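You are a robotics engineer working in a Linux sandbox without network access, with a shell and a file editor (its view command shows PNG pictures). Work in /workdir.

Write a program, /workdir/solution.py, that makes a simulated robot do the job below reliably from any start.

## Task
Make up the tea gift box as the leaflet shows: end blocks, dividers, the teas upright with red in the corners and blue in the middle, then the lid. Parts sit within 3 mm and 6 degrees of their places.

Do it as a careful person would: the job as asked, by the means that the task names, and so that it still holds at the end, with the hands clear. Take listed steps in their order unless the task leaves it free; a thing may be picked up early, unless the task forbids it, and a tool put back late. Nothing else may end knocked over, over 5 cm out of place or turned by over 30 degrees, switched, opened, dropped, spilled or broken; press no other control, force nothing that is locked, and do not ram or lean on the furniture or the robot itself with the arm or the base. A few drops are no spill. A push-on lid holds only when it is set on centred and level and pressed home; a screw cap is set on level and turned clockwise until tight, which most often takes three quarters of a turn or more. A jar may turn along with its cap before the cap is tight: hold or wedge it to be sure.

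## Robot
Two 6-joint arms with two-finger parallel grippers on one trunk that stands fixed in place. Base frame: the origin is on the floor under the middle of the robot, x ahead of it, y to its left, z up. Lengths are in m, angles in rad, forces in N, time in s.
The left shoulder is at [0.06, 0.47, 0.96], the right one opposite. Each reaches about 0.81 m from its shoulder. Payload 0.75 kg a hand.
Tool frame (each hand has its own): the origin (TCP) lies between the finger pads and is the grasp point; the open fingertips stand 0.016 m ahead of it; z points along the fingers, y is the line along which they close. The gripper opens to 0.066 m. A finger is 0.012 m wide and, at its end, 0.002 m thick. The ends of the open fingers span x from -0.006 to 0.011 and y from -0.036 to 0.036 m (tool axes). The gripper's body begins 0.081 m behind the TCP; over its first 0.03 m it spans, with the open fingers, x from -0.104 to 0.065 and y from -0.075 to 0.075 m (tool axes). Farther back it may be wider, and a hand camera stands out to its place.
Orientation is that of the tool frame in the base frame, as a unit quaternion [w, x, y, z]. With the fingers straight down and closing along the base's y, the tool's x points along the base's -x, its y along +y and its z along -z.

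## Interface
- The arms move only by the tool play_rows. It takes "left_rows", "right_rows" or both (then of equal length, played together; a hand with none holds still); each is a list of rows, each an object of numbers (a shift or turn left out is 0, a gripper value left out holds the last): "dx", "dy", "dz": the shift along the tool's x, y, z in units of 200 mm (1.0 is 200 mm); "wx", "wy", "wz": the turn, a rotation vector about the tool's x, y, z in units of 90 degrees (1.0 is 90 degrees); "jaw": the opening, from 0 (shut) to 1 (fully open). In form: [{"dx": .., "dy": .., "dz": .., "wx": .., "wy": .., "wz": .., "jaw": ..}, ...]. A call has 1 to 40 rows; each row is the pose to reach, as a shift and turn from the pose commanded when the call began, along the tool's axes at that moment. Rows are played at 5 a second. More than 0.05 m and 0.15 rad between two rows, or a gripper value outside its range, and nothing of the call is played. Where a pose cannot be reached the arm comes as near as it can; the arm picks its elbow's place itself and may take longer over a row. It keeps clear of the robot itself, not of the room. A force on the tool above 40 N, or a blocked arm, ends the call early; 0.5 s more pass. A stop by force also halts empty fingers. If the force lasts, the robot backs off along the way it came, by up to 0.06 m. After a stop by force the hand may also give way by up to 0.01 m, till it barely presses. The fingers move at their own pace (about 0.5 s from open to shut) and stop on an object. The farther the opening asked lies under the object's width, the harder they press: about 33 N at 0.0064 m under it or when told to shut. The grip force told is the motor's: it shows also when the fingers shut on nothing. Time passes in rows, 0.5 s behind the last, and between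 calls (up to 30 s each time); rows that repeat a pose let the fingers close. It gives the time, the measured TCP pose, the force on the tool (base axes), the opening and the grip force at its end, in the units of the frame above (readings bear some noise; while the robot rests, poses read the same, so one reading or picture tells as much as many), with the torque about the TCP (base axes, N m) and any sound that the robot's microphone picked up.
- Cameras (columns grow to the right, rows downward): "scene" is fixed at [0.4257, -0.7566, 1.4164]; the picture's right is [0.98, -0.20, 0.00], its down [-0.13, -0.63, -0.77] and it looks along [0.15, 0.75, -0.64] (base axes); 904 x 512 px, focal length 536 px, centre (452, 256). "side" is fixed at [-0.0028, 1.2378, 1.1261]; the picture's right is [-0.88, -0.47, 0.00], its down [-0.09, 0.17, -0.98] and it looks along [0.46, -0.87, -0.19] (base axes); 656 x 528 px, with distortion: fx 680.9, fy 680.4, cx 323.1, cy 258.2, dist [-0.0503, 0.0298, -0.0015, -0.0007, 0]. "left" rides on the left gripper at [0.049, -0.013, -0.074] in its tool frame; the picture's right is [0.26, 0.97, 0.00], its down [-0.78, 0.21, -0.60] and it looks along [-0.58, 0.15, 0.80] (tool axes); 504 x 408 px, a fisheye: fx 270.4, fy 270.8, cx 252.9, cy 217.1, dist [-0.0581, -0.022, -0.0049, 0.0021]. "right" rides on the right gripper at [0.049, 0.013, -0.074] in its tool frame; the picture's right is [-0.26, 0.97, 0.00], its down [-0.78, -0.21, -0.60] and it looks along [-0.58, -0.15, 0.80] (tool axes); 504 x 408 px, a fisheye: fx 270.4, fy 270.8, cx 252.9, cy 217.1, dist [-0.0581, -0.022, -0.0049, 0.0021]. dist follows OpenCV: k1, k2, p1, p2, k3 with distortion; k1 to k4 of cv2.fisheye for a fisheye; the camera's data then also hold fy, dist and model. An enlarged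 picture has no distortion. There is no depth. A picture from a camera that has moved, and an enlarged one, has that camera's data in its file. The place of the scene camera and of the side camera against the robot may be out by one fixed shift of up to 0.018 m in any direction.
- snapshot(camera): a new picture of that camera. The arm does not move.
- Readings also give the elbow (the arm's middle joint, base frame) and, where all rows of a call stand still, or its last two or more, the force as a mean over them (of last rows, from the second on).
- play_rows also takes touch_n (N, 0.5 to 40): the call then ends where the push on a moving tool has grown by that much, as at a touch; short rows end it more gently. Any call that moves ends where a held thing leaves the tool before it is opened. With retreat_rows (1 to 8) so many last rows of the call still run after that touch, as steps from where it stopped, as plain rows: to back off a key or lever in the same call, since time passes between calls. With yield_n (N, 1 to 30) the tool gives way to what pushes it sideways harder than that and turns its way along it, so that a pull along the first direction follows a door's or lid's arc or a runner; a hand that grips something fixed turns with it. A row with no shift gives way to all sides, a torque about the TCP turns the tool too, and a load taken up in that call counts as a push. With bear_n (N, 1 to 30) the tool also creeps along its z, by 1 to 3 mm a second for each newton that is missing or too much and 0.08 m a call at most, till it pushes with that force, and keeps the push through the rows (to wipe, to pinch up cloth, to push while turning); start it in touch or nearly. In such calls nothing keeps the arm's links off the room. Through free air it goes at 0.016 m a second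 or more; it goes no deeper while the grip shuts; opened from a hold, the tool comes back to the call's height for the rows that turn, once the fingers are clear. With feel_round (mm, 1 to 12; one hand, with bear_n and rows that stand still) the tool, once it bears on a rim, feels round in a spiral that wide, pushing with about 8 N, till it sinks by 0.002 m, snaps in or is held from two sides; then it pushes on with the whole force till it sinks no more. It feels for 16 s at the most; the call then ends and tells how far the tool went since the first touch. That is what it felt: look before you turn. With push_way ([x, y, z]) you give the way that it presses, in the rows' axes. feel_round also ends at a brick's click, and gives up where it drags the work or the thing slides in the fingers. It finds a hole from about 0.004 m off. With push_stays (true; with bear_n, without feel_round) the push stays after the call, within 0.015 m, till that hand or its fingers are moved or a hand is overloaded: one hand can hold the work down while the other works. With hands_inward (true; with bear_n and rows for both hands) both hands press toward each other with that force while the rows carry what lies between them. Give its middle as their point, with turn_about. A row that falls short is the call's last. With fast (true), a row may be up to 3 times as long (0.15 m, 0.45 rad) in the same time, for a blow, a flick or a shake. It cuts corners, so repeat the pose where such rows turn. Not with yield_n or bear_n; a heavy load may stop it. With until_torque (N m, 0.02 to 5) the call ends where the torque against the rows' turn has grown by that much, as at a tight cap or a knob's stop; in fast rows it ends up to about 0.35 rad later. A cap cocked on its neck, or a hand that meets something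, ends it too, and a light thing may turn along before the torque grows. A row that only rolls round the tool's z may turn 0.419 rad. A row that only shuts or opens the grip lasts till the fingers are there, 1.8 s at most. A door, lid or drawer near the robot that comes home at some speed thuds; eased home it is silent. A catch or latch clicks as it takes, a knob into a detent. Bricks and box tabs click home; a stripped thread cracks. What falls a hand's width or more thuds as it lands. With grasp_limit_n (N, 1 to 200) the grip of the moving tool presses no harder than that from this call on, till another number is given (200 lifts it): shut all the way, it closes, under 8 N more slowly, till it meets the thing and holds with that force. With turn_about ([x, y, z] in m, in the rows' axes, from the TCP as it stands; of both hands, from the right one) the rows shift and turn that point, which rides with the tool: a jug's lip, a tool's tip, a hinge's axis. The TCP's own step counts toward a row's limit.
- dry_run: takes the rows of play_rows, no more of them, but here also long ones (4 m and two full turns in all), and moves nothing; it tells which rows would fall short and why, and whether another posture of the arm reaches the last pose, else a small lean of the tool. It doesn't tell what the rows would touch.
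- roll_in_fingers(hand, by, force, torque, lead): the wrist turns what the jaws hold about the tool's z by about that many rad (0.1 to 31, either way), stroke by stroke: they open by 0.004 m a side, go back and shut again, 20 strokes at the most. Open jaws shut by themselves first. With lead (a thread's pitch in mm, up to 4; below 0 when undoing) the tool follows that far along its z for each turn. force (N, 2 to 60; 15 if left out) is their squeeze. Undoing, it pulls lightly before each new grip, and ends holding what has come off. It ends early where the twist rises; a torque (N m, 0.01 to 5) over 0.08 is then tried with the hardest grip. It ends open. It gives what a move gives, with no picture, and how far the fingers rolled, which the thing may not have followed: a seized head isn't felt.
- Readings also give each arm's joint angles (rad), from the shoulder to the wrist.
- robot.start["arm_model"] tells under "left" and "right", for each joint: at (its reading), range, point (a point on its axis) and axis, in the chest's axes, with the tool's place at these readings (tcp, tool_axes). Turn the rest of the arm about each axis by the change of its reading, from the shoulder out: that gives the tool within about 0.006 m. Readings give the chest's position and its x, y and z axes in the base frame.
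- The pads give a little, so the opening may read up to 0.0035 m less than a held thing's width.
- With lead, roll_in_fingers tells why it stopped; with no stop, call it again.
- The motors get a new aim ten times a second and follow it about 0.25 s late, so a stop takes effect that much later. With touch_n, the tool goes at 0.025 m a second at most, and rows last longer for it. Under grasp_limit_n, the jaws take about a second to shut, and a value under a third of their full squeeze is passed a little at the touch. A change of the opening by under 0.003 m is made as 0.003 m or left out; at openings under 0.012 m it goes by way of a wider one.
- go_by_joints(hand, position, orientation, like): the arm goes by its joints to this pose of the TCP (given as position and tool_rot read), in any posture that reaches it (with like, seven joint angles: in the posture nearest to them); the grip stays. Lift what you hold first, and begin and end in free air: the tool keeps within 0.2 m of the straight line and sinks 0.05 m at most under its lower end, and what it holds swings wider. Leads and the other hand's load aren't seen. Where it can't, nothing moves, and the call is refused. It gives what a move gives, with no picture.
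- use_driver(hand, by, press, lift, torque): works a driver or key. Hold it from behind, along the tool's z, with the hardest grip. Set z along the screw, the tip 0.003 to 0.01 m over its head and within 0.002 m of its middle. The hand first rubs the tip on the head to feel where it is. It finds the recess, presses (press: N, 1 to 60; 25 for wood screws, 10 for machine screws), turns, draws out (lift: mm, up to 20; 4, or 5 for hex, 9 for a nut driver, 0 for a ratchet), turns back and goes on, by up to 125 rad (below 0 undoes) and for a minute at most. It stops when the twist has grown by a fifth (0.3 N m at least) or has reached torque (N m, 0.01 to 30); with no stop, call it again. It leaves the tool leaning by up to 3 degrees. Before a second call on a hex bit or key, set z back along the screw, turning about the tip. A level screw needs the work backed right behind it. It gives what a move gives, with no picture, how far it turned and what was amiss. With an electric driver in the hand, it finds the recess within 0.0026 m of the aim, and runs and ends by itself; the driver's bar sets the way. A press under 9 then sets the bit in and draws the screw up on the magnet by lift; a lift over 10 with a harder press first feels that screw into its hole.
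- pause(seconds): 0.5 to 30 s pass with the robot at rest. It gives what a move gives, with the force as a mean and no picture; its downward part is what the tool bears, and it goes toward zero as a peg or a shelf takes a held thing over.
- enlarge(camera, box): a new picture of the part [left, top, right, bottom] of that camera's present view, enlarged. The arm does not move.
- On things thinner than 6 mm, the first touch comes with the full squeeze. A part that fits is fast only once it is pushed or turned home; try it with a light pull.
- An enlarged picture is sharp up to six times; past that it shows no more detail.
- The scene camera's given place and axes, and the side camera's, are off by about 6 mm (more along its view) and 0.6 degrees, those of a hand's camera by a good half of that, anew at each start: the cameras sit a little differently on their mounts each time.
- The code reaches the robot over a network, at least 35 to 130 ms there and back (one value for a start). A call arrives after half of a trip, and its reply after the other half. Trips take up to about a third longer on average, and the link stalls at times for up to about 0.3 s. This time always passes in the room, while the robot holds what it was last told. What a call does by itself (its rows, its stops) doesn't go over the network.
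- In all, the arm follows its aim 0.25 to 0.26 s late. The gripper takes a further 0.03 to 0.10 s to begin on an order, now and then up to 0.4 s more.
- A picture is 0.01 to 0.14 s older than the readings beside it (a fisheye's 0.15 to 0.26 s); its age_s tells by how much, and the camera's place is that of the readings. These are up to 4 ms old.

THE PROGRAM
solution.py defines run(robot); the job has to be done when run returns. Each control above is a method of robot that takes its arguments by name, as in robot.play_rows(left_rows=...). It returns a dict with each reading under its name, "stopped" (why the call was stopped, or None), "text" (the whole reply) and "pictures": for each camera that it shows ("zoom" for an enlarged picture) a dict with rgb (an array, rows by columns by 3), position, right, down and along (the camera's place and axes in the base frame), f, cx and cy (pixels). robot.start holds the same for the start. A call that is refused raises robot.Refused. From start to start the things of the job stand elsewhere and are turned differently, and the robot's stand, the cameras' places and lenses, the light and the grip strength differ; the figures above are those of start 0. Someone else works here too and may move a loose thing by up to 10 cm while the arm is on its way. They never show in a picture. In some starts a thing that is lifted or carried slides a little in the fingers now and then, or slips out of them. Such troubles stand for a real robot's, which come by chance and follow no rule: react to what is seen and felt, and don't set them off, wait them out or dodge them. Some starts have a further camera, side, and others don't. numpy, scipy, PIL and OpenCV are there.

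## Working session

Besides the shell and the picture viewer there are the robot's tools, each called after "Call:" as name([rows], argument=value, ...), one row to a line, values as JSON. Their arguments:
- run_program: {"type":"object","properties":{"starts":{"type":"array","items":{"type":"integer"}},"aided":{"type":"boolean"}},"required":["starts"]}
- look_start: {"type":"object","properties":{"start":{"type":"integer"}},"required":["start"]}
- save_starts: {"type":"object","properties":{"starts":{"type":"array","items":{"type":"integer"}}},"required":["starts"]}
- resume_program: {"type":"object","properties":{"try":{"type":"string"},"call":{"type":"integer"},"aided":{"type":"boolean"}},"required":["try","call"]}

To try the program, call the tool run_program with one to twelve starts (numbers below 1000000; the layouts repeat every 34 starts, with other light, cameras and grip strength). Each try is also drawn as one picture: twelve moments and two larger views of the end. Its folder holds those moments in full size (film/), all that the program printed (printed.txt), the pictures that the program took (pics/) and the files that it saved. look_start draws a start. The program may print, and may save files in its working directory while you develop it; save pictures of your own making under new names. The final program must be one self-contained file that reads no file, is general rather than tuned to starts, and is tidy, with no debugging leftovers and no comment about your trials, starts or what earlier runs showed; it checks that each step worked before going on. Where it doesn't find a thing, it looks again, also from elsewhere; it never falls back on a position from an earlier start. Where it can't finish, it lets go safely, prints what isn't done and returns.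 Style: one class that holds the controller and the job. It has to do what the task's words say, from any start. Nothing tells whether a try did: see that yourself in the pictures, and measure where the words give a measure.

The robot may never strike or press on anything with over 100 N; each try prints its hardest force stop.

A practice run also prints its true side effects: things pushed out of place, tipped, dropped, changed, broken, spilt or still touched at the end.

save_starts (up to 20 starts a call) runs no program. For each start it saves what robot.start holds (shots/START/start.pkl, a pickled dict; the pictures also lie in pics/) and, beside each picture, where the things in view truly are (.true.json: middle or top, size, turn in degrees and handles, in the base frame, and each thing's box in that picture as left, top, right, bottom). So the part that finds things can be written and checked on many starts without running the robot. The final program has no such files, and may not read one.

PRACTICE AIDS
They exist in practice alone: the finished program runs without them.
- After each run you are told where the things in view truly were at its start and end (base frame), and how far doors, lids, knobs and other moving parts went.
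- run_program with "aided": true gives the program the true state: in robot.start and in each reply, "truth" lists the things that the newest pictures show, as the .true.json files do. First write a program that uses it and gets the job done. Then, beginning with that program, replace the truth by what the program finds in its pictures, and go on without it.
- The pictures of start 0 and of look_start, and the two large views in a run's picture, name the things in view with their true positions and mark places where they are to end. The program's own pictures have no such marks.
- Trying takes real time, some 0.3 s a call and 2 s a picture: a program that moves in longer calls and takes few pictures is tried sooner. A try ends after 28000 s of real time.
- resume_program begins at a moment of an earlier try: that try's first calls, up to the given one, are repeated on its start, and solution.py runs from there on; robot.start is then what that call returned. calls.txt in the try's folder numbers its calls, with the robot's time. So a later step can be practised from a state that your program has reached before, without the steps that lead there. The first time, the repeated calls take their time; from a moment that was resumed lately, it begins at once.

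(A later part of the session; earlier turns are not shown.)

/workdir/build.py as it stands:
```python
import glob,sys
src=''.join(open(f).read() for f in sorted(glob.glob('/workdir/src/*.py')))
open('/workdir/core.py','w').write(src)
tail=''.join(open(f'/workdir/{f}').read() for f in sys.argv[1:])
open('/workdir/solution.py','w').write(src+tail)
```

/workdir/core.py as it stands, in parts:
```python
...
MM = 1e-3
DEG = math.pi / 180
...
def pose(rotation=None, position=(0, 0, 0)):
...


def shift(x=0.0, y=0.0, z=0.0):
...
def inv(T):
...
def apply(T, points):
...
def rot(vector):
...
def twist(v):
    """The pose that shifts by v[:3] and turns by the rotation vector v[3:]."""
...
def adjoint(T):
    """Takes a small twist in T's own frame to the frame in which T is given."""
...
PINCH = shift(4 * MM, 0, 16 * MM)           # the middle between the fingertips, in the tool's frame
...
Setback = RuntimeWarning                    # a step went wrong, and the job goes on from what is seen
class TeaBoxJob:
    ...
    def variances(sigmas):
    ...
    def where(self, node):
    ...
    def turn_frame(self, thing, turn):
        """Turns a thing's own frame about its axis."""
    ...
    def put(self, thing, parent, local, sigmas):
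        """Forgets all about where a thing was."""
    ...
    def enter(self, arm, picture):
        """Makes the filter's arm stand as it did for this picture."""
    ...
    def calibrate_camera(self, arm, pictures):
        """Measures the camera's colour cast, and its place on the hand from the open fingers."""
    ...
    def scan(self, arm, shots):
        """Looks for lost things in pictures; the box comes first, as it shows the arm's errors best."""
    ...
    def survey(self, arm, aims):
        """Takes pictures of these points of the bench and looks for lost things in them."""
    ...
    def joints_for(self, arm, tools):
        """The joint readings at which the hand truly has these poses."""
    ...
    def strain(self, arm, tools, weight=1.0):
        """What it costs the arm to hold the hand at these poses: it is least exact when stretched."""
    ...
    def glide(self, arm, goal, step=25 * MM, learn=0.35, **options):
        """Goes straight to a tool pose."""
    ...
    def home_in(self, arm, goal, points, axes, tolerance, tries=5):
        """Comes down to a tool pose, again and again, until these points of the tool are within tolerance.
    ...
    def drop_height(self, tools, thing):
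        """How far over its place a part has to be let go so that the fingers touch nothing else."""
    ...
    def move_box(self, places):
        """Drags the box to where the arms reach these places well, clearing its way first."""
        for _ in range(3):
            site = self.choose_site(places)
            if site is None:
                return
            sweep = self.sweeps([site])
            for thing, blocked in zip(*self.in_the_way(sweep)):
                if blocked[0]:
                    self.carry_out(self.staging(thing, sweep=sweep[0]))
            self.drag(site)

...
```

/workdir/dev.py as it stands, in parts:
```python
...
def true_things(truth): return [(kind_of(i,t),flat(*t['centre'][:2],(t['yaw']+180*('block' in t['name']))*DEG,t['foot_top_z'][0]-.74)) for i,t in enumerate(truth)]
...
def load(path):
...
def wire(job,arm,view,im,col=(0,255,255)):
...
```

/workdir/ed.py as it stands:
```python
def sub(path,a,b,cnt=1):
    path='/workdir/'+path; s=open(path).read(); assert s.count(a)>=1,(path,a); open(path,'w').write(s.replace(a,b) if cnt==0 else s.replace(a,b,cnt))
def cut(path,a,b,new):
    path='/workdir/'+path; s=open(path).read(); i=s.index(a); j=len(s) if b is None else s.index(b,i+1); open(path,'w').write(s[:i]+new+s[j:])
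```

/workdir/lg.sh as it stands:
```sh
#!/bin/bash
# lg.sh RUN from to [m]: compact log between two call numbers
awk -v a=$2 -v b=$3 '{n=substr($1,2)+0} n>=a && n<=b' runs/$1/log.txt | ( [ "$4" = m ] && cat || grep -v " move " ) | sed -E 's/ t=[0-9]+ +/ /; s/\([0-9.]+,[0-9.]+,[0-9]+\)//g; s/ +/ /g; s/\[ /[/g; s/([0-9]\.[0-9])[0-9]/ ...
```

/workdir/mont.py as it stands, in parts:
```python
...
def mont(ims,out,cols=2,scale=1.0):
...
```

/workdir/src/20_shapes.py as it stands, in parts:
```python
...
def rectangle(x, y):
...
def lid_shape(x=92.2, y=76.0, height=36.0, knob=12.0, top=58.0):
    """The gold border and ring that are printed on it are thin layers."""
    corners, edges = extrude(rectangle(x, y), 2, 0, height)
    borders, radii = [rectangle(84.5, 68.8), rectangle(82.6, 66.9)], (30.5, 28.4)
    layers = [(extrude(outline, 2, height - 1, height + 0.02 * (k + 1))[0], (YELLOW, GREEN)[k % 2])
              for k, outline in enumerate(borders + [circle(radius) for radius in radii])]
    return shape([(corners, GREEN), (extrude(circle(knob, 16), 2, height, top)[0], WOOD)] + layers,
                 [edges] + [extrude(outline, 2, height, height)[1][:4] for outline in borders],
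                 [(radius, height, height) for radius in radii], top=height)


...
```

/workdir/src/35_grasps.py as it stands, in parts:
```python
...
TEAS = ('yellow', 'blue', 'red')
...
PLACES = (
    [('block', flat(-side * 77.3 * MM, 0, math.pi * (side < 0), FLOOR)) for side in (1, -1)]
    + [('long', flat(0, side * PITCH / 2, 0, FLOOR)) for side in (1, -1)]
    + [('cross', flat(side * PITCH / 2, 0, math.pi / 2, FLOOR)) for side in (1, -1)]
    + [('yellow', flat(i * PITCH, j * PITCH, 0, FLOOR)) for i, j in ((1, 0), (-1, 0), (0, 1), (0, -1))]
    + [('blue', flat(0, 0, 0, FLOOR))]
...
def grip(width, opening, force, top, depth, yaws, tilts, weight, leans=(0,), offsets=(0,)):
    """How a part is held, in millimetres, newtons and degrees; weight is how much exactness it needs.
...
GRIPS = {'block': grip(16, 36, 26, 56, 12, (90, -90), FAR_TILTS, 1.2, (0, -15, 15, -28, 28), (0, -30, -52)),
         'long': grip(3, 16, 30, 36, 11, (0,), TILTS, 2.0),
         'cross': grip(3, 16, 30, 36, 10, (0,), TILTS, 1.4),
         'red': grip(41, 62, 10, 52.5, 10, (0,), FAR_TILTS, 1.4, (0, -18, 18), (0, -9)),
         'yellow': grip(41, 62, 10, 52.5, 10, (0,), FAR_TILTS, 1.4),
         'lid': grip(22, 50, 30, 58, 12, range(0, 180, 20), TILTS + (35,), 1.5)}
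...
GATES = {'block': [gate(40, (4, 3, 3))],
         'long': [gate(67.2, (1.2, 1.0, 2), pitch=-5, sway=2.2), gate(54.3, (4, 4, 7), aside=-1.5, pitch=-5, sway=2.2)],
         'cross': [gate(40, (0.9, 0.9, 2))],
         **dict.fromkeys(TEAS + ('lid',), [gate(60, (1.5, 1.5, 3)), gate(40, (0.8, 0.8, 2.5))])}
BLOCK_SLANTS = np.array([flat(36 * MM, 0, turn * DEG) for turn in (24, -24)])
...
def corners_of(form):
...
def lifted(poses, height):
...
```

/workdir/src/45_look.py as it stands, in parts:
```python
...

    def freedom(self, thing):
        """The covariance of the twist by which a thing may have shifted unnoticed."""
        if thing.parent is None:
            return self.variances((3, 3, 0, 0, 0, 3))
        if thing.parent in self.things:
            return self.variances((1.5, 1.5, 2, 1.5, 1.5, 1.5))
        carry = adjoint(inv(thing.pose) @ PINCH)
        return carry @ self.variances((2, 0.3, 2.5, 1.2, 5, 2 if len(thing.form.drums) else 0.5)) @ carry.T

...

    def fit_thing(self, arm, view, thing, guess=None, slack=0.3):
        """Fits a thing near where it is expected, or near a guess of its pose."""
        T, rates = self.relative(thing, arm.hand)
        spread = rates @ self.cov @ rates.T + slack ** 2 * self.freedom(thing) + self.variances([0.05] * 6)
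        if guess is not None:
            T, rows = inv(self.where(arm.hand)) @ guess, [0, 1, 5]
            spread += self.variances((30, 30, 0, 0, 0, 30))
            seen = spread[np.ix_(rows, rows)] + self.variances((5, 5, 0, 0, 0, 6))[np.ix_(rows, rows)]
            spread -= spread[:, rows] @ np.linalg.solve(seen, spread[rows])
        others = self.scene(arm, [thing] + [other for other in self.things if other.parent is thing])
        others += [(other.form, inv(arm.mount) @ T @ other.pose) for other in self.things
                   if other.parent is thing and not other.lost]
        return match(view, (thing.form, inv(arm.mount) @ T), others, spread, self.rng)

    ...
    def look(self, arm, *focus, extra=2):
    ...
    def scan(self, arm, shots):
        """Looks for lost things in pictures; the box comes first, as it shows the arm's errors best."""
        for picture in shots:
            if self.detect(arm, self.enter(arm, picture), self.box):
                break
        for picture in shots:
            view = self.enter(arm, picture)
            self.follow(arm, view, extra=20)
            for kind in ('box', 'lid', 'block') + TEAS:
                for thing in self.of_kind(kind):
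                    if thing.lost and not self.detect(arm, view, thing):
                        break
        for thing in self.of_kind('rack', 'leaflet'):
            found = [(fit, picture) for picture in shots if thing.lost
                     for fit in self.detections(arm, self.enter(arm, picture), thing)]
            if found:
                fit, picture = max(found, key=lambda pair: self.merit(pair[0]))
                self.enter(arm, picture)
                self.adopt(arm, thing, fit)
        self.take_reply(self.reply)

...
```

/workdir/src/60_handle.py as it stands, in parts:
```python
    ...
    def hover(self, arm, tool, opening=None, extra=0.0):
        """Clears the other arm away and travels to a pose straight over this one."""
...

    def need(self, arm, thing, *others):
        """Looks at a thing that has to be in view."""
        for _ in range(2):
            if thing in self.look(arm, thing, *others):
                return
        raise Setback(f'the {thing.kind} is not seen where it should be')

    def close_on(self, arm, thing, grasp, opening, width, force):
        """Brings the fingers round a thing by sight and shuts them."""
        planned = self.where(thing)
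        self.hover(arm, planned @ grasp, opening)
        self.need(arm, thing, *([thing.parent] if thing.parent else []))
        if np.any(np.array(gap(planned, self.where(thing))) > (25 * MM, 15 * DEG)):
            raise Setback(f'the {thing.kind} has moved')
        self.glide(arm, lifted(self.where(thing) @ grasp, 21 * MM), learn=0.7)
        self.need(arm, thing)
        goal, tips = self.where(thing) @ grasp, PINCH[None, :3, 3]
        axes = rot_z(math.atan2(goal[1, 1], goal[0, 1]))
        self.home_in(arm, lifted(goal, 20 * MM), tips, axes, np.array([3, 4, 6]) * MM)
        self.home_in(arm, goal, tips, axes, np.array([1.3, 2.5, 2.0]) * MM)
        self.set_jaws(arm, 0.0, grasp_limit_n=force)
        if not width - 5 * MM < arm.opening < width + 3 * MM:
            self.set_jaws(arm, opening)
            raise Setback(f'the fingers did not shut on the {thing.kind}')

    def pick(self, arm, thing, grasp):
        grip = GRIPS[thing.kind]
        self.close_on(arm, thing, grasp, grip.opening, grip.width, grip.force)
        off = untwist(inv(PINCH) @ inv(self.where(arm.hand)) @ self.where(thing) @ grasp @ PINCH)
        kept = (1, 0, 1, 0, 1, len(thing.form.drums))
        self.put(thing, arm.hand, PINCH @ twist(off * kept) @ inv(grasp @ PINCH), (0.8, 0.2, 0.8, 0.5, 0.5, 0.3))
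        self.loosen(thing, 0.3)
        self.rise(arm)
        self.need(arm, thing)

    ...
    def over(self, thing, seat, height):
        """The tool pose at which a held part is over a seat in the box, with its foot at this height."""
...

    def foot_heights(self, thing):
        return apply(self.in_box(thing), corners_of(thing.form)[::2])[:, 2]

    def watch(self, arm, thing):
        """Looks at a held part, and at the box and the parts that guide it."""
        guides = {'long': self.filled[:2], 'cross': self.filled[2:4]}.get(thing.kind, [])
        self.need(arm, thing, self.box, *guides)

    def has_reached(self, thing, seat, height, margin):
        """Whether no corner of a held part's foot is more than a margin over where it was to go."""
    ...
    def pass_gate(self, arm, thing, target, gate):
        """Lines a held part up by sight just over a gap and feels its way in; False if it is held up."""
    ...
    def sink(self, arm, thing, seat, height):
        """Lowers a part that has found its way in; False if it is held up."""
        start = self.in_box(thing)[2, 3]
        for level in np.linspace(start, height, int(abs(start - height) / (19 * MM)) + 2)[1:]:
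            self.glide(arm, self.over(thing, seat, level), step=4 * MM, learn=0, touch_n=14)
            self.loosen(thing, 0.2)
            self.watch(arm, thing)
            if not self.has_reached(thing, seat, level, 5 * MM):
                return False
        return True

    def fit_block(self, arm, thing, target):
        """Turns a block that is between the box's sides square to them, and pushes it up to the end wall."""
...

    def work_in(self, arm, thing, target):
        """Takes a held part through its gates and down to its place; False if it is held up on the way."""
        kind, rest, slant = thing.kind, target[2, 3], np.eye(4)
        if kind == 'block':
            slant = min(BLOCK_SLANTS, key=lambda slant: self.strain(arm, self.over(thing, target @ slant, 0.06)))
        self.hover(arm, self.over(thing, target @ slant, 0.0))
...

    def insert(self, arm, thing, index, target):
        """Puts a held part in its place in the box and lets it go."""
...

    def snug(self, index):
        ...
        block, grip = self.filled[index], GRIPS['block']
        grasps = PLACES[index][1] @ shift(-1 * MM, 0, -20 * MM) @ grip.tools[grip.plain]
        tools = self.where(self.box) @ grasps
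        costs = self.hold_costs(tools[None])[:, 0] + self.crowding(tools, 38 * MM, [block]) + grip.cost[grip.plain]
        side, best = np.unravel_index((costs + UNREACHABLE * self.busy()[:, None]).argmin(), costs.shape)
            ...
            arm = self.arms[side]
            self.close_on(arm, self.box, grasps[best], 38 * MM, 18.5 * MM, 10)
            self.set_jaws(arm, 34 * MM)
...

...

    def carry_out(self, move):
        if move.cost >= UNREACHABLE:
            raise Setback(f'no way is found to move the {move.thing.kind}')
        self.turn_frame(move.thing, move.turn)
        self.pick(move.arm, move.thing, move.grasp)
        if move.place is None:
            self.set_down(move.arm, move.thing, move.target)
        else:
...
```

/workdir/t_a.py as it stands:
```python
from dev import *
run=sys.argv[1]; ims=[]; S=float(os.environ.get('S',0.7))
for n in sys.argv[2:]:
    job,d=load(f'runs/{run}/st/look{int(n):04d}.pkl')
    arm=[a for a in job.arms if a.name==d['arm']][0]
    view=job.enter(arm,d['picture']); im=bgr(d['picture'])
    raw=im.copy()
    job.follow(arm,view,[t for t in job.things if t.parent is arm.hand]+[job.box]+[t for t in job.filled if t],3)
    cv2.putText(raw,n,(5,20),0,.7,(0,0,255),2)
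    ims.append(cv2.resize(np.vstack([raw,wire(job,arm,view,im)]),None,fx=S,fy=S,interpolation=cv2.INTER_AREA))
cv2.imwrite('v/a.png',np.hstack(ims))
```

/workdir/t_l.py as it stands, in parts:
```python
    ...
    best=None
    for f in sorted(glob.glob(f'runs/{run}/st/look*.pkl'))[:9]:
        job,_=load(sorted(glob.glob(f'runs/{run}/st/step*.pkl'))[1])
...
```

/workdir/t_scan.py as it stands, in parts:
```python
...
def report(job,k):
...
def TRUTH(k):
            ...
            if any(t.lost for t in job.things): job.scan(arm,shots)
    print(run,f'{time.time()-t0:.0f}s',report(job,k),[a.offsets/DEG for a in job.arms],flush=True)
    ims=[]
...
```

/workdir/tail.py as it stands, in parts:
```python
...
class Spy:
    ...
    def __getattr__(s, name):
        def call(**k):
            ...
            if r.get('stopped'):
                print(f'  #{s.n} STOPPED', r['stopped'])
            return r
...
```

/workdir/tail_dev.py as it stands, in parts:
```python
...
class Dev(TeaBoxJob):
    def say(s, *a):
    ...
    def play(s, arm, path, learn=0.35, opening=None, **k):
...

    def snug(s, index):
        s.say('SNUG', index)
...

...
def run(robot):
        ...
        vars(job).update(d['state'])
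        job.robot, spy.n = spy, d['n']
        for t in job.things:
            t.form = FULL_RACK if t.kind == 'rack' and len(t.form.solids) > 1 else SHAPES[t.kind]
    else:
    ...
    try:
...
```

View /workdir/v/a.png

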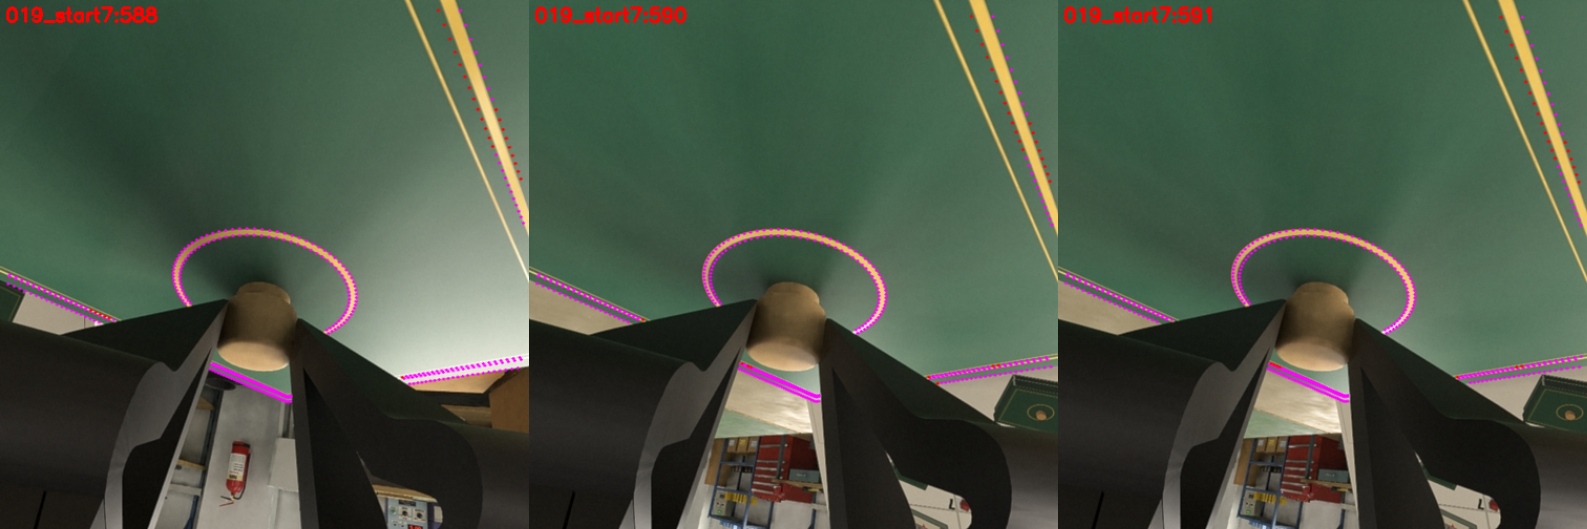

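```bash
cd /workdir && python - <<'E'
from ed import *
sub('src/20_shapes.py',"[rectangle(84.5, 68.8), rectangle(82.6, 66.9)]","[rectangle(84.3, 68.2), rectangle(83.0, 66.9)]")
E
python t_c.py lid 019_start7:578 019_start7:580 019_start7:588 019_start7:590;  python t_h.py 019_start7 lid;  MODE=0.3 python t_h.py 019_start7 lid; python t_l2.py
```

```text
019_start7:578 1.00 0.89 9.6 surprise 16 [ 0.28  3.45  1.97  0.16  0.19 -0.27]
019_start7:580 1.00 0.89 8.5 surprise 25 [ 0.18  0.41 -1.9  -0.1   0.16 -0.12]
019_start7:588 1.00 0.86 6.2 surprise 20 [-2.4   3.42  0.38  0.51  0.61  0.31]
019_start7:590 1.00 0.96 6.3 surprise 19 [ 1.29 -0.86  0.56 -0.02 -0.17 -0.04]
--
0588 True 1.00 sur   20 [-3.11  0.16  1.75 -0.3  -0.82 -0.1 ] [0.08 0.12 0.15 0.16 0.12 0.16]
0590 True 1.00 sur   20 [-3.08  0.18  1.8  -0.28 -0.5  -0.23] [0.08 0.12 0.15 0.17 0.12 0.16]
0591 True 1.00 sur   20 [-3.07  0.17  1.8  -0.31 -0.45 -0.24] [0.08 0.12 0.15 0.17 0.12 0.16]
--
0588 True 1.00 sur   12 [-3.12  0.17  1.76 -0.29 -0.83 -0.11] [0.08 0.12 0.15 0.17 0.12 0.17]
0590 True 1.00 sur    0 [-3.1   0.19  1.83 -0.27 -0.56 -0.22] [0.08 0.1  0.14 0.16 0.12 0.16]
0591 True 1.00 sur    0 [-3.11  0.19  1.81 -0.27 -0.61 -0.21] [0.08 0.09 0.14 0.16 0.12 0.16]
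578 1.0 [ 0.28  3.45  1.98  0.16  0.25 -0.23]
   e 4 x -92.12   e 7 y 75.99   e 12 x -85.22   e 13 y -68.2   e 15 y 69.13   e 16 x -82.82   e 17 y -66.88   e 18 x 83.0   e 19 y 66.75   ring 24 [28.37 30.55]   ring 25 [28.4  30.83]   ring 26 [28.44 30.52]   ring 27 [28.46 30.53]
580 0.9984214774414404 [ 0.2   0.26 -2.01 -0.34  0.1   0.06]
   e 4 x -92.15   e 7 y 75.9   e 12 x -85.22   e 13 y -68.19   e 15 y 69.36   e 16 x -82.87   e 17 y -66.89   e 19 y 66.73   ring 24 [28.37 30.54]   ring 25 [28.39 30.85]   ring 26 [28.46 30.52]   ring 27 [28.48 30.54]
588 0.9994421815296104 [-2.39  3.46  0.37  0.55  0.56  0.29]
   e 4 x -91.67   e 7 y 75.17   e 12 x -84.61   e 13 y -68.2   e 15 y 68.84   e 16 x -84.62   e 17 y -66.91   e 19 y 68.85   ring 24 [28.42 30.51]   ring 26 [28.46 30.47]   ring 27 [28.42 30.47]
590 0.9973171417551847 [ 1.77 -1.02  0.76 -0.18 -0.17  0.07]
   e 4 x -92.06   e 7 y 75.64   e 12 x -85.63   e 13 y -68.21   e 15 y 69.68   e 16 x -82.85   e 17 y -66.9   e 19 y 66.71   ring 24 [28.47 30.52]   ring 26 [28.48 30.51]   ring 27 [28.39 30.47]
```

```bash
cd /workdir && python - <<'E'
from ed import *
cut('src/45_look.py','    def freedom(self','    def fit_thing','''    def freedom(self, thing, share):
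        """The covariance of the twist by which a thing may have shifted unnoticed; share is how disturbed it is.

        A held part pivots in the fingers long before it shifts in any other way.
        """
        if thing.parent is None:
            return share ** 2 * self.variances((3, 3, 0, 0, 0, 3))
        if thing.parent in self.things:
            return share ** 2 * self.variances((1.0, 1.0, 0.3, 0.3, 0.3, 0.8))
        carry, rare = adjoint(inv(thing.pose) @ PINCH), min(share, 1.0)
        sigmas = (2, 0.3 * rare, 2.5 * rare, 1.2 * rare, 5, 2 if len(thing.form.drums) else 0.5 * rare)
        return share ** 2 * carry @ self.variances(sigmas) @ carry.T

    def loosen(self, thing, share):
        self.cov[thing.at, thing.at] += self.freedom(thing, share)

''')
sub('src/45_look.py',"slack ** 2 * self.freedom(thing)","self.freedom(thing, slack)")
sub('src/60_handle.py','''        self.put(thing, arm.hand, PINCH @ twist(off * kept) @ inv(grasp @ PINCH), (0.8, 0.2, 0.8, 0.5, 0.5, 0.3))
        self.loosen(thing, 0.3)
''','''        sigmas = (1.5, 0.25, 0.25, 0.6, 0.5, 0.35) if grip.width < 5 * MM else (1.2, 1.2, 1.1, 1.2, 1.2, 0.7)
        self.put(thing, arm.hand, PINCH @ twist(off * kept) @ inv(grasp @ PINCH), sigmas)
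''')
sub('src/60_handle.py',"step=4 * MM, learn=0, touch_n=14)","step=4 * MM, learn=0)")
cut('src/60_handle.py','    def foot_heights','    def watch','')
sub('src/60_handle.py',"""        self.need(arm, thing, self.box, *guides)""","""        self.need(arm, thing, self.box, *guides)""")
cut('src/60_handle.py','    def work_in','    def insert','''    def fit_lid(self, arm, lid, target):
        """Hooks one corner of the lid over the box's, draws the box along by it and lets the rest down.

        The lid hides the box from the camera, so this goes by where the box was last seen from here.
        """
        def held(out, height, tip):
            seat = target @ pose(rot(np.array([-1.2, 1, 0]) * tip * DEG), np.array([out, out, 0]) * MM)
            return self.over(lid, seat, height * MM)

        self.glide(arm, held(0, 72, 0))
        self.need(arm, lid)
        feet = apply(lid.pose, corners_of(lid.form)[::2])
        for stage in ((0, 64, 0), (2.5, 50, 2.5)):
            self.home_in(arm, held(*stage), feet, (held(*stage) @ lid.pose)[:3, :3], np.array([1.2, 1.2, 2]) * MM)
        stages = [(2.5, 42.5, 2.5), (-4, 42, 2.5), (-6, 35, 0)]
        way = [held(*np.add(a, t * np.subtract(b, a))) for a, b in zip([(2.5, 50, 2.5)] + stages, stages)
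               for t in np.linspace(0, 1, 9)[1:]]
        self.play(arm, self.joints_for(arm, np.array(way)), learn=0)
        self.loosen(lid, 0.3)
        self.need(arm, lid)
        slide = target @ shift(-5 * MM, -5 * MM) @ inv(target)
        self.put(self.box, None, self.box.pose @ slide, (2, 2, 0, 0, 0, 1))
        return self.has_reached(lid, target, 35 * MM, 3.5 * MM) and self.sink(arm, lid, target, target[2, 3] - 4 * MM)

    def work_in(self, arm, thing, target):
        """Takes a held part through its gates and down to its place; False if it is held up on the way."""
        kind, rest, slant = thing.kind, target[2, 3], np.eye(4)
        if kind == 'block':
            slant = min(BLOCK_SLANTS, key=lambda slant: self.strain(arm, self.over(thing, target @ slant, 0.06)))
        self.hover(arm, self.over(thing, target @ slant, 0.0))
        if kind == 'lid':
            return self.fit_lid(arm, thing, target)
        self.need(arm, self.box, thing)
        for gate in GATES[kind]:
            inward = shift(-0.03 * target[0, 3] * (kind in TEAS and gate is GATES[kind][0]))
            if not any(self.pass_gate(arm, thing, inward @ target @ slant, gate) for _ in range(4)):
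                return False
        if kind == 'block':
            return self.fit_block(arm, thing, target)
        drop = self.drop_height(self.over(thing, target, rest)[None], thing)[0] if kind in TEAS else 0.0
        return self.sink(arm, thing, target, rest + min(drop, 20 * MM) + 1 * MM)

''')
sub('src/60_handle.py',"""            if not self.has_reached(thing, seat, level, 5 * MM):""","""            if not self.has_reached(thing, seat, max(level, seat[2, 3]), 5 * MM):""")
sub('src/35_grasps.py',"dict.fromkeys(TEAS + ('lid',), [gate","dict.fromkeys(TEAS, [gate")
sub('src/60_handle.py',"""        grasps = PLACES[index][1] @ shift(-1 * MM, 0, -20 * MM) @ grip.tools[grip.plain]
        tools = self.where(self.box) @ grasps
""","""        grasps = shift(-2 * MM, 0, -20 * MM) @ grip.tools[grip.plain]
        tools = self.where(block) @ grasps
""")
sub('src/60_handle.py',"self.close_on(arm, self.box, grasps[best], 38","self.close_on(arm, block, grasps[best], 38")
sub('src/60_handle.py',"""        self.turn_frame(move.thing, move.turn)
""","""        self.turn_frame(move.thing, move.turn)
        if move.thing.kind == 'lid' and move.place is not None:
            self.rehearse(move.arm, move.target @ move.grasp)
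""")
sub('src/60_handle.py',"""    def carry_out(self, move):""","""    def rehearse(self, arm, tool):
        \"\"\"Looks at the box from where the hand will be with the lid, which shows the arm's error just there.\"\"\"
        parts = [thing for thing in self.filled if thing]
        self.hover(arm, self.where(self.box) @ tool, GRIPS['lid'].opening, 70 * MM)
        self.need(arm, self.box, *parts)
        self.glide(arm, lifted(self.where(self.box) @ tool, 30 * MM))
        self.loosen(self.box, 0.5)
        self.look(arm, self.box, *parts)

    def carry_out(self, move):""")
sub('tail.py',"""                print(f'  #{s.n} STOPPED', r['stopped'])""","""                print(f'#{s.n} t=0 STOPPED', r['stopped'], file=open('log.txt', 'a'))""")
sub('tail_dev.py',"""    def snug(s, index):""","""    def fit_lid(s, *a):
        r = super().fit_lid(*a)
        s.say('GATE lid', 'ok' if r else 'BLOCKED')
        return r

    def snug(s, index):""")
sub('tail_dev.py',"""        job.robot, spy.n = spy, d['n']
""","""        job.robot, spy.n = spy, d['n']
        job.robot.start = robot.start
""")
E
ls runs/*/st/survey.pkl; python t_scan.py 011_start0 011_start10 011_start13 011_start16 011_start18 011_start3 011_start5 011_start8 2>&1 | cut -c1-150
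```

```text
runs/012_start0/st/survey.pkl
runs/012_start1/st/survey.pkl
runs/012_start2/st/survey.pkl
runs/012_start3/st/survey.pkl
Traceback (most recent call last):
  File "/workdir/t_scan.py", line 25, in <module>
    k=int(run.split('start')[1]); job,d=load(f'runs/{run}/st/survey.pkl'); t0=time.time()
                                        ~~~~^^^^^^^^^^^^^^^^^^^^^^^^^^^^^
  File "/workdir/dev.py", line 19, in load
    d=pickle.load(open(path,'rb')); job=TeaBoxJob.__new__(TeaBoxJob); vars(job).update(d['state']); job.robot=None
                  ~~~~^^^^^^^^^^^
FileNotFoundError: [Errno 2] No such file or directory: 'runs/011_start0/st/survey.pkl'
```

```bash
cd /workdir && cat > t_scan2.py <<'E'
from t_scan import *
for run in sys.argv[1:]:
    k=int(run.split('start')[1]); t0=time.time()
    if os.path.exists(f'runs/{run}/st/survey.pkl'):
        job,d=load(f'runs/{run}/st/survey.pkl'); shots=d['shots']
    else:
        job,_=load(f'runs/{run}/st/step0000.pkl'); shots={'left':[],'right':[]}
        for f in sorted(glob.glob(f'runs/{run}/st/look*.pkl'))[:9]:
            d=pickle.load(open(f,'rb')); shots[d['arm']].append(d['picture'])
    for arm in job.arms:
        job.calibrate_camera(arm,shots[arm.name])
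        for _ in range(2):
            if any(t.lost for t in job.things): job.scan(arm,shots[arm.name])
    print(run,f'{time.time()-t0:.0f}s',report(job,k),flush=True)
E
(python t_scan2.py 012_start0 012_start1 012_start2 012_start3 2>&1 | cut -c1-170) & python t_scan2.py 019_start4 019_start7 019_start20 019_start30 2>&1 | cut -c1-170; wait; python build.py tail.py tail_dev.py; echo '{"upto":16,"troubles":2,"resume":"019_start7/st/step0575.pkl"}' > cfg.json; ls runs/019_start7/st/step05*
```

```text
012_start0 18s worst 16.8 ['BAD rack 13 -179', 'BAD block 16 0', 'BAD block 16 1', 'BAD red 15 1', 'BAD red 17 0', 'BAD yellow 15 0', 'BAD yellow 16 -0', 'BAD blue 16 1']
012_start1 21s worst 8.3 [] ['lid 0.644 0.300 17', 'leaflet 0.690 -0.035 1']
012_start2 28s worst 13.7 [] ['lid 0.599 0.429 91', 'leaflet 0.738 0.174 8']
012_start3 19s worst 21.0 ['BAD box 17 0', 'BAD rack 15 -180', 'BAD block 18 0', 'BAD block 18 1', 'BAD red 17 2', 'BAD red 18 0', 'BAD red 16 4', 'BAD yellow 21 0', 'BAD
019_start4 18s worst 8.1 ['BAD rack 8 180'] ['lid 0.527 0.267 14', 'leaflet 0.717 0.083 3']
019_start7 29s worst 10.7 ['BAD rack 6 -179'] ['lid 0.688 0.208 33', 'leaflet 0.727 -0.172 -8']
019_start20 33s worst 6.3 [] ['lid 0.558 -0.027 89', 'leaflet 0.705 -0.264 1']
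019_start30 23s worst 414.9 ['BAD rack 3 -179', 'BAD red 415 16', 'BAD red 15 -1', 'BAD yellow 18 -0', 'BAD blue 16 2'] ['lid 0.553 0.247 -3', 'leaflet 0.731 -0.095 7']
runs/019_start7/st/step0527.pkl
runs/019_start7/st/step0575.pkl
```

```bash
cd /workdir && cat >> t_scan2.py <<'E'
    if os.environ.get('V'):
        print([(t.kind,np.round(t.pose[:2,3],3)) for t in job.things if t.kind in TEAS]); print([(kk,np.round(P[:2,3],3)) for kk,P in true_things(TRUTH(k)) if kk in TEAS])
        mont([wire(job,arm,job.enter(arm,p),bgr(p)) for arm in job.arms for p in shots[arm.name]],'v/a.png',5,0.62)
E
V=1 python t_scan2.py 019_start30 | sed 's/array//g'
```

```text
019_start30 22s worst 414.9 ['BAD rack 3 -179', 'BAD red 415 16', 'BAD red 15 -1', 'BAD yellow 18 -0', 'BAD blue 16 2'] ['lid 0.553 0.247 -3', 'leaflet 0.731 -0.095 7']
[('red', ([ 0.55, -0.28])), ('red', ([ 0.92, -0.13])), ('red', ([ 0.47, -0.22])), ('red', ([ 0.5 , -0.38])), ('yellow', ([ 0.54, -0.17])), ('yellow', ([ 0.56, -0.05])), ('yellow', ([ 0.38, -0.28])), ('yellow', ([ 0.5, -0.5])), ('blue', ([ 0.66, -0.11]))]
[('red', ([ 0.45, -0.23])), ('yellow', ([ 0.36, -0.28])), ('red', ([ 0.48, -0.38])), ('yellow', ([ 0.48, -0.5 ])), ('blue', ([ 0.64, -0.12])), ('yellow', ([ 0.54, -0.06])), ('red', ([ 0.53, -0.29])), ('yellow', ([ 0.52, -0.18])), ('red', ([ 0.34, -0.4 ]))]
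```

View /workdir/v/a.png

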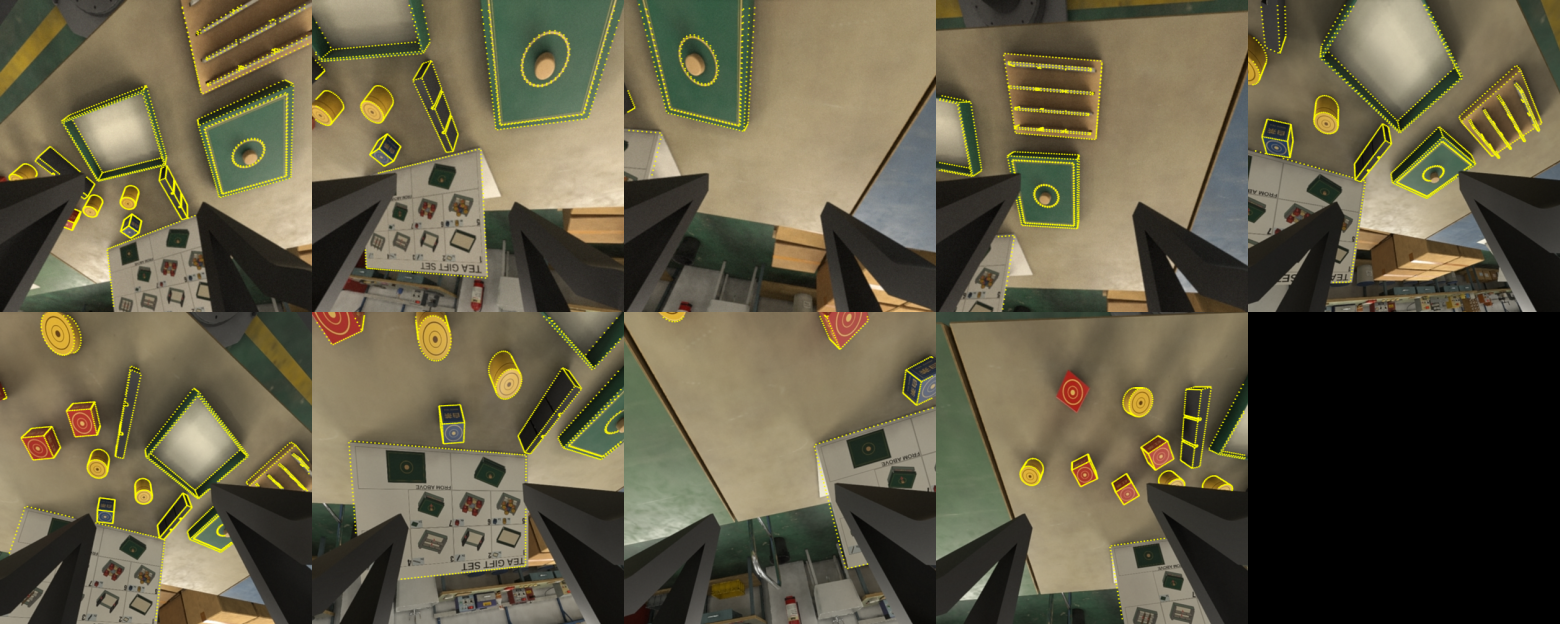

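```bash
cd /workdir && python - <<'E'
from ed import *
sub('src/45_look.py','''        """Looks for lost things in pictures; the box comes first, as it shows the arm's errors best."""''','''        """Looks for lost things in pictures.

        The box comes first, as it shows the arm's errors best, and the leaflet before the teas that it depicts.
        """''')
sub('src/45_look.py',"for kind in ('box', 'lid', 'block') + TEAS:","for kind in ('box', 'lid', 'block') + (() if self.leaflet.lost else TEAS):")
sub('src/45_look.py',"""        for _ in range(2):
            if any(thing.lost for thing in self.things):
                self.scan(arm, shots)
""","""        for _ in range(3):
            lost = sum(thing.lost for thing in self.things)
            self.scan(arm, shots)
            if sum(thing.lost for thing in self.things) in (0, lost):
                break
""")
sub('t_scan2.py',"""        for _ in range(2):
            if any(t.lost for t in job.things): job.scan(arm,shots[arm.name])""","""        for _ in range(3):
            lost=sum(t.lost for t in job.things); job.scan(arm,shots[arm.name])
            if sum(t.lost for t in job.things) in (0,lost): break""")
E
python t_scan2.py 019_start30 019_start7 | cut -c1-200; python build.py tail.py tail_dev.py
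```

```text
019_start30 18s worst 18.3 ['BAD rack 6 -179', 'BAD red 15 1', 'BAD red 16 -1', 'BAD yellow 18 0', 'BAD blue 17 2'] ['lid 0.550 0.251 -3', 'leaflet 0.729 -0.090 7']
019_start7 27s worst 22.0 ['BAD box 18 -0', 'BAD rack 16 -179', 'BAD block 19 0', 'BAD block 18 -0', 'BAD red 21 -0', 'BAD red 18 1', 'BAD red 21 1', 'BAD red 19 1', 'BAD yellow 20 -0', 'BAD yellow 20
```

Call:
resume_program(try="019_start7", call=575, aided=true)

```text
start 7: the program ran to its end; ended at 718 s after 10 calls; force stops 0; side effects: none; picture: runs/020_start7/film.png
truly, at the start (base frame, m): tea gift box middle [0.429, -0.055, 0.76], turned -98.0 degrees; grooved end block middle [0.574, -0.189, 0.768], turned -83.0 degrees; grooved end block middle [0.463, -0.274, 0.768], turned -103.0 degrees; long divider middle [0.306, 0.206, 0.768], turned -98.0 degrees; cross divider middle [0.337, 0.202, 0.768], turned -98.0 degrees; long divider middle [0.369, 0.197, 0.768], turned -98.0 degrees; cross divider middle [0.401, 0.193, 0.768], turned -98.0 degrees; little tea carton middle [0.323, -0.397, 0.766], turned 7.0 degrees; tea tube middle [0.47, -0.344, 0.766], turned -61.0 degrees; little tea carton middle [0.627, -0.385, 0.766], turned -24.0 degrees; tea tube middle [0.511, -0.495, 0.766], turned 42.0 degrees; little tea carton middle [0.633, -0.482, 0.766], turned 149.0 degrees; tea tube middle [0.609, -0.102, 0.766], turned 57.0 degrees; little tea carton middle [0.411, -0.465, 0.766], turned 8.0 degrees; tea tube middle [0.303, -0.485, 0.766], turned 121.0 degrees; little tea carton middle [0.319, -0.253, 0.766], turned -93.0 degrees
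truly, at the end (base frame, m): tea gift box middle [0.398, -0.068, 0.76], turned -1.0 degrees; grooved end block middle [0.321, -0.068, 0.772], turned 179.0 degrees; grooved end block middle [0.475, -0.07, 0.772], turned 0.0 degrees; long divider middle [0.398, -0.092, 0.762], turned 0.0 degrees; cross divider middle [0.421, -0.069, 0.762], turned -88.0 degrees; long divider middle [0.397, -0.045, 0.762], turned -1.0 degrees; cross divider middle [0.374, -0.069, 0.762], turned -89.0 degrees; little tea carton middle [0.35, -0.114, 0.77], turned 0.0 degrees; tea tube middle [0.35, -0.067, 0.77], turned -61.0 degrees; little tea carton middle [0.444, -0.023, 0.77], turned -1.0 degrees; tea tube middle [0.446, -0.07, 0.77], turned 64.0 degrees; little tea carton middle [0.398, -0.068, 0.77], turned -91.0 degrees; tea tube middle [0.397, -0.021, 0.77], turned 63.0 degrees; little tea carton middle [0.351, -0.02, 0.77], turned 1.0 degrees; tea tube middle [0.399, -0.114, 0.77], turned 173.0 degrees; little tea carton middle [0.446, -0.115, 0.77], turned -89.0 degrees
```

```bash
cd /workdir; cat runs/020_start7/printed.txt; ./lg.sh 020_start7 570 640 m; S=0.8 python t_a.py 020_start7 578 579 2>&1 | tail -1; ls runs/020_start7/st
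```

```text
#575 STEP 15
#575 MOVE lid left place 15 cost 2.8 tilt 35 [0.6 0.2]
#576 move r 19 L0.2 miss [1.4 1.4 2.4] F [8.5, -6.2, 2.8] 
#577 move l 18 L0.2 miss [-6.5 0.7 -1.1] F [-8.2, 13.1, 0.5] 
#578 look l box? blo blo cro* yel yel yel yel blu red red red 
#579 look l blo blo lon? cro yel yel yel yel blu red red red 
#579 SETBACK the box is not seen where it should be
#579 STEP 15
#579 MOVE lid left place 15 cost 2.8 tilt 35 [0.6 0.2]
#580 move l 3 L0.2 miss [-0.5 1.1 -1.0] F [-2.8, 4.8, 1.6] 
#581 look l blo blo cro yel yel yel yel blu red red red 
#582 look l blo blo cro yel yel yel yel blu red red red 
#582 SETBACK the box is not seen where it should be
#582 STEP 15
#582 MOVE lid left place 15 cost 2.8 tilt 35 [0.6 0.2]
#583 move l 3 L0.2 miss [1.3 0.1 -0.6 ] F [3.3, -4.0, 3.6] 
#584 look l blo blo cro yel yel yel yel blu red red red 
#585 look l blo blo cro yel yel yel yel blu red red red 
#585 SETBACK the box is not seen where it should be
end.pkl
look0578.pkl
look0579.pkl
look0581.pkl
look0582.pkl
look0584.pkl
look0585.pkl
step0575.pkl
step0579.pkl
step0582.pkl
```

```bash
cd /workdir && python - <<'E'
from ed import *
cut('src/60_handle.py','    def need(self','    def close_on','''    def need(self, arm, thing, *others):
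        """Looks at a thing that has to be in view; the box may also show by what stands in it."""
        for _ in range(2):
            seen = self.look(arm, thing, *others)
            if thing in seen or sum(other.parent is thing for other in seen) > 2:
                return
        raise Setback(f'the {thing.kind} is not seen where it should be')

''')
E
python build.py tail.py tail_dev.py
```

```text
(no output)
```

Call:
resume_program(try="019_start7", call=575, aided=true)

```text
start 7: the program ran to its end; ended at 745 s after 30 calls; force stops 0; side effects: none; picture: runs/021_start7/film.png
truly, at the start (base frame, m): tea gift box middle [0.429, -0.055, 0.76], turned -98.0 degrees; grooved end block middle [0.574, -0.189, 0.768], turned -83.0 degrees; grooved end block middle [0.463, -0.274, 0.768], turned -103.0 degrees; long divider middle [0.306, 0.206, 0.768], turned -98.0 degrees; cross divider middle [0.337, 0.202, 0.768], turned -98.0 degrees; long divider middle [0.369, 0.197, 0.768], turned -98.0 degrees; cross divider middle [0.401, 0.193, 0.768], turned -98.0 degrees; little tea carton middle [0.323, -0.397, 0.766], turned 7.0 degrees; tea tube middle [0.47, -0.344, 0.766], turned -61.0 degrees; little tea carton middle [0.627, -0.385, 0.766], turned -24.0 degrees; tea tube middle [0.511, -0.495, 0.766], turned 42.0 degrees; little tea carton middle [0.633, -0.482, 0.766], turned 149.0 degrees; tea tube middle [0.609, -0.102, 0.766], turned 57.0 degrees; little tea carton middle [0.411, -0.465, 0.766], turned 8.0 degrees; tea tube middle [0.303, -0.485, 0.766], turned 121.0 degrees; little tea carton middle [0.319, -0.253, 0.766], turned -93.0 degrees
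truly, at the end (base frame, m): tea gift box middle [0.399, -0.066, 0.76], turned -1.0 degrees; grooved end block middle [0.321, -0.065, 0.772], turned 179.0 degrees; grooved end block middle [0.476, -0.067, 0.772], turned -1.0 degrees; cross divider middle [0.422, -0.067, 0.762], turned -89.0 degrees; little tea carton middle [0.351, -0.112, 0.77], turned 0.0 degrees; tea tube middle [0.351, -0.065, 0.77], turned -61.0 degrees; little tea carton middle [0.445, -0.021, 0.77], turned -2.0 degrees; tea tube middle [0.446, -0.068, 0.77], turned 64.0 degrees; little tea carton middle [0.398, -0.065, 0.77], turned -91.0 degrees; tea tube middle [0.398, -0.019, 0.77], turned 63.0 degrees; little tea carton middle [0.352, -0.018, 0.77], turned 1.0 degrees; tea tube middle [0.4, -0.112, 0.77], turned 173.0 degrees; little tea carton middle [0.446, -0.113, 0.77], turned -90.0 degrees; tea box lid middle [0.4, -0.065, 0.796], turned -1.0 degrees; divider holder middle [0.349, 0.201, 0.749], turned -97.0 degrees
```

```bash
cd /workdir; cat runs/021_start7/printed.txt; W=170 ./lg.sh 021_start7 570 640 m
```

```text
#575 STEP 15
#575 MOVE lid left place 15 cost 2.8 tilt 35 [0.6 0.2]
#576 move r 19 L0.2 miss [0.9 1.8 2.0] F [9.3, -5.1, 3.2] 
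#577 move l 18 L0.2 miss [-5.7 0.4 -1.4] F [-8.0, 13.7, 1.7] 
#578 look l box? blo blo cro* yel yel yel yel blu red red red 
#579 move l 2 L0.3 miss [-1.9 2.2 -0.8] F [-0.2, -1.3, 5.3] 
#580 look l box? blo blo cro cro? yel yel yel yel blu red red red red 
#581 move l 9 L0.2 miss [-0.4 4. -6. ] F [-15.0, 6.5, 3.0] 
#582 look l lid 
#583 move l 1 L0.7 miss [-0.8 0.4 -1.8] F [-14.9, 6.5, 2.6] 
#584 look l lid 
#585 move l 1 L0.6 miss [-1.0 0.8 -1.6] F [-5.8, 2.0, 5.2] 
#586 jaws l 0 -> 22.7 33.1
#587 move l 4 L0.3 miss [-0.3 0.5 -3.6] F [3.1, -0.9, -8.9] 
#588 look l lid | H [1.6 -0.1 1.9 0.2 0.9 0.1] S [-281.6 -278.4 50.7 -0.1 0.3 32.9]
#589 move l 9 L0.2 miss [-2.1 -1.7 -1.4] F [12.3, -18.2, -5.1] 
#590 move l 1 L0.3 miss [0.9 0.8 -0.6] F [0.2, 0.7, 3.6] 
#591 look l lid | H [1.6 -0.1 1.9 0.2 0.8 0.1] S [-1.8 -1.2 43.7 -0.1 -0.1 0.0]
#592 move l 1 L0.6 miss [1.6 0.5 -0.0] F [1.7, -1.1, 3.8] 
#593 move l 1 L0.3 miss [-0.5 0.2 -1.0] F [9.3, -15.4, -6.5] 
#594 move l 1 L0.6 miss [1.3 0.5 0.4] F [0.6, -0.2, 3.3] 
#595 move l 1 L0.6 miss [-2.2 0.1 -1.5] F [-8.9, 14.9, 0.9] 
#596 move l 1 L0.3 miss [0.8 0.5 -0.1 ] F [1.6, -2.0, -9.3] 
#597 move l 1 L0.6 miss [-0.6 -0.8 -0.3] F [0.4, -2.9, 3.4] 
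#598 move l 24 L0 miss [-5.3 -4.5 0.9] F [8.7, -16.8, -5.5] 
#599 look l lid | H [1.6 -0.1 1.9 0.2 1.1 0.1] S [-1.6 -1.1 8.2 0.4 0.2 -0.4]
#600 move l 4 L0 miss [-3.9 -3.4 4.6] F [-3.5, 2.6, 6.8] 
#601 look l lid blo? | H [1.6 -0.1 1.9 0.2 0.5 0.3] S [3.1 3.6 0.5 0.1 -0.0 -0.3]
#601 SINK lid 23 ok
#601 GATE lid ok
#602 jaws l 35 -> 34.7 0.1
#603 move l 1 L0.3 miss [0.6 -1.7 3.9] F [0.5, -1.9, -7.9] 
#604 move l 7 L0.2 miss [1.0 -0.2 2.3] F [1.0, -1.2, -6.9] 
#605 look l blo!NO** lid 
#605 VIEW blo [0.1 -0. 1.4 -0.6 0. 0.9] | blo [-5.7 3.4 5.3 2.1 8.2 -0.4] | lon [0.3 -0. 1.8 0.6 -0.1 -0. ] | lon [-0. 0.3 1.4 0.8 -0.2 0.8] | cro [2.4 -1.1 3.8 -2. 0.9 1
#605 TRUE groove [78. 0.4 32. ] y0 t0 | groove [-77. -0.3 32. ] y0 t0 | long d [-0.4 24. 22. ] y0 t0 | cross [-23. 0.6 22. ] y2 t0 | long d [1.4 -23. 22. ] y0 t0 | cross 
#605 DONE lid [0.4 0.3 0.2 -0.6 -0.2 -0.1]
```

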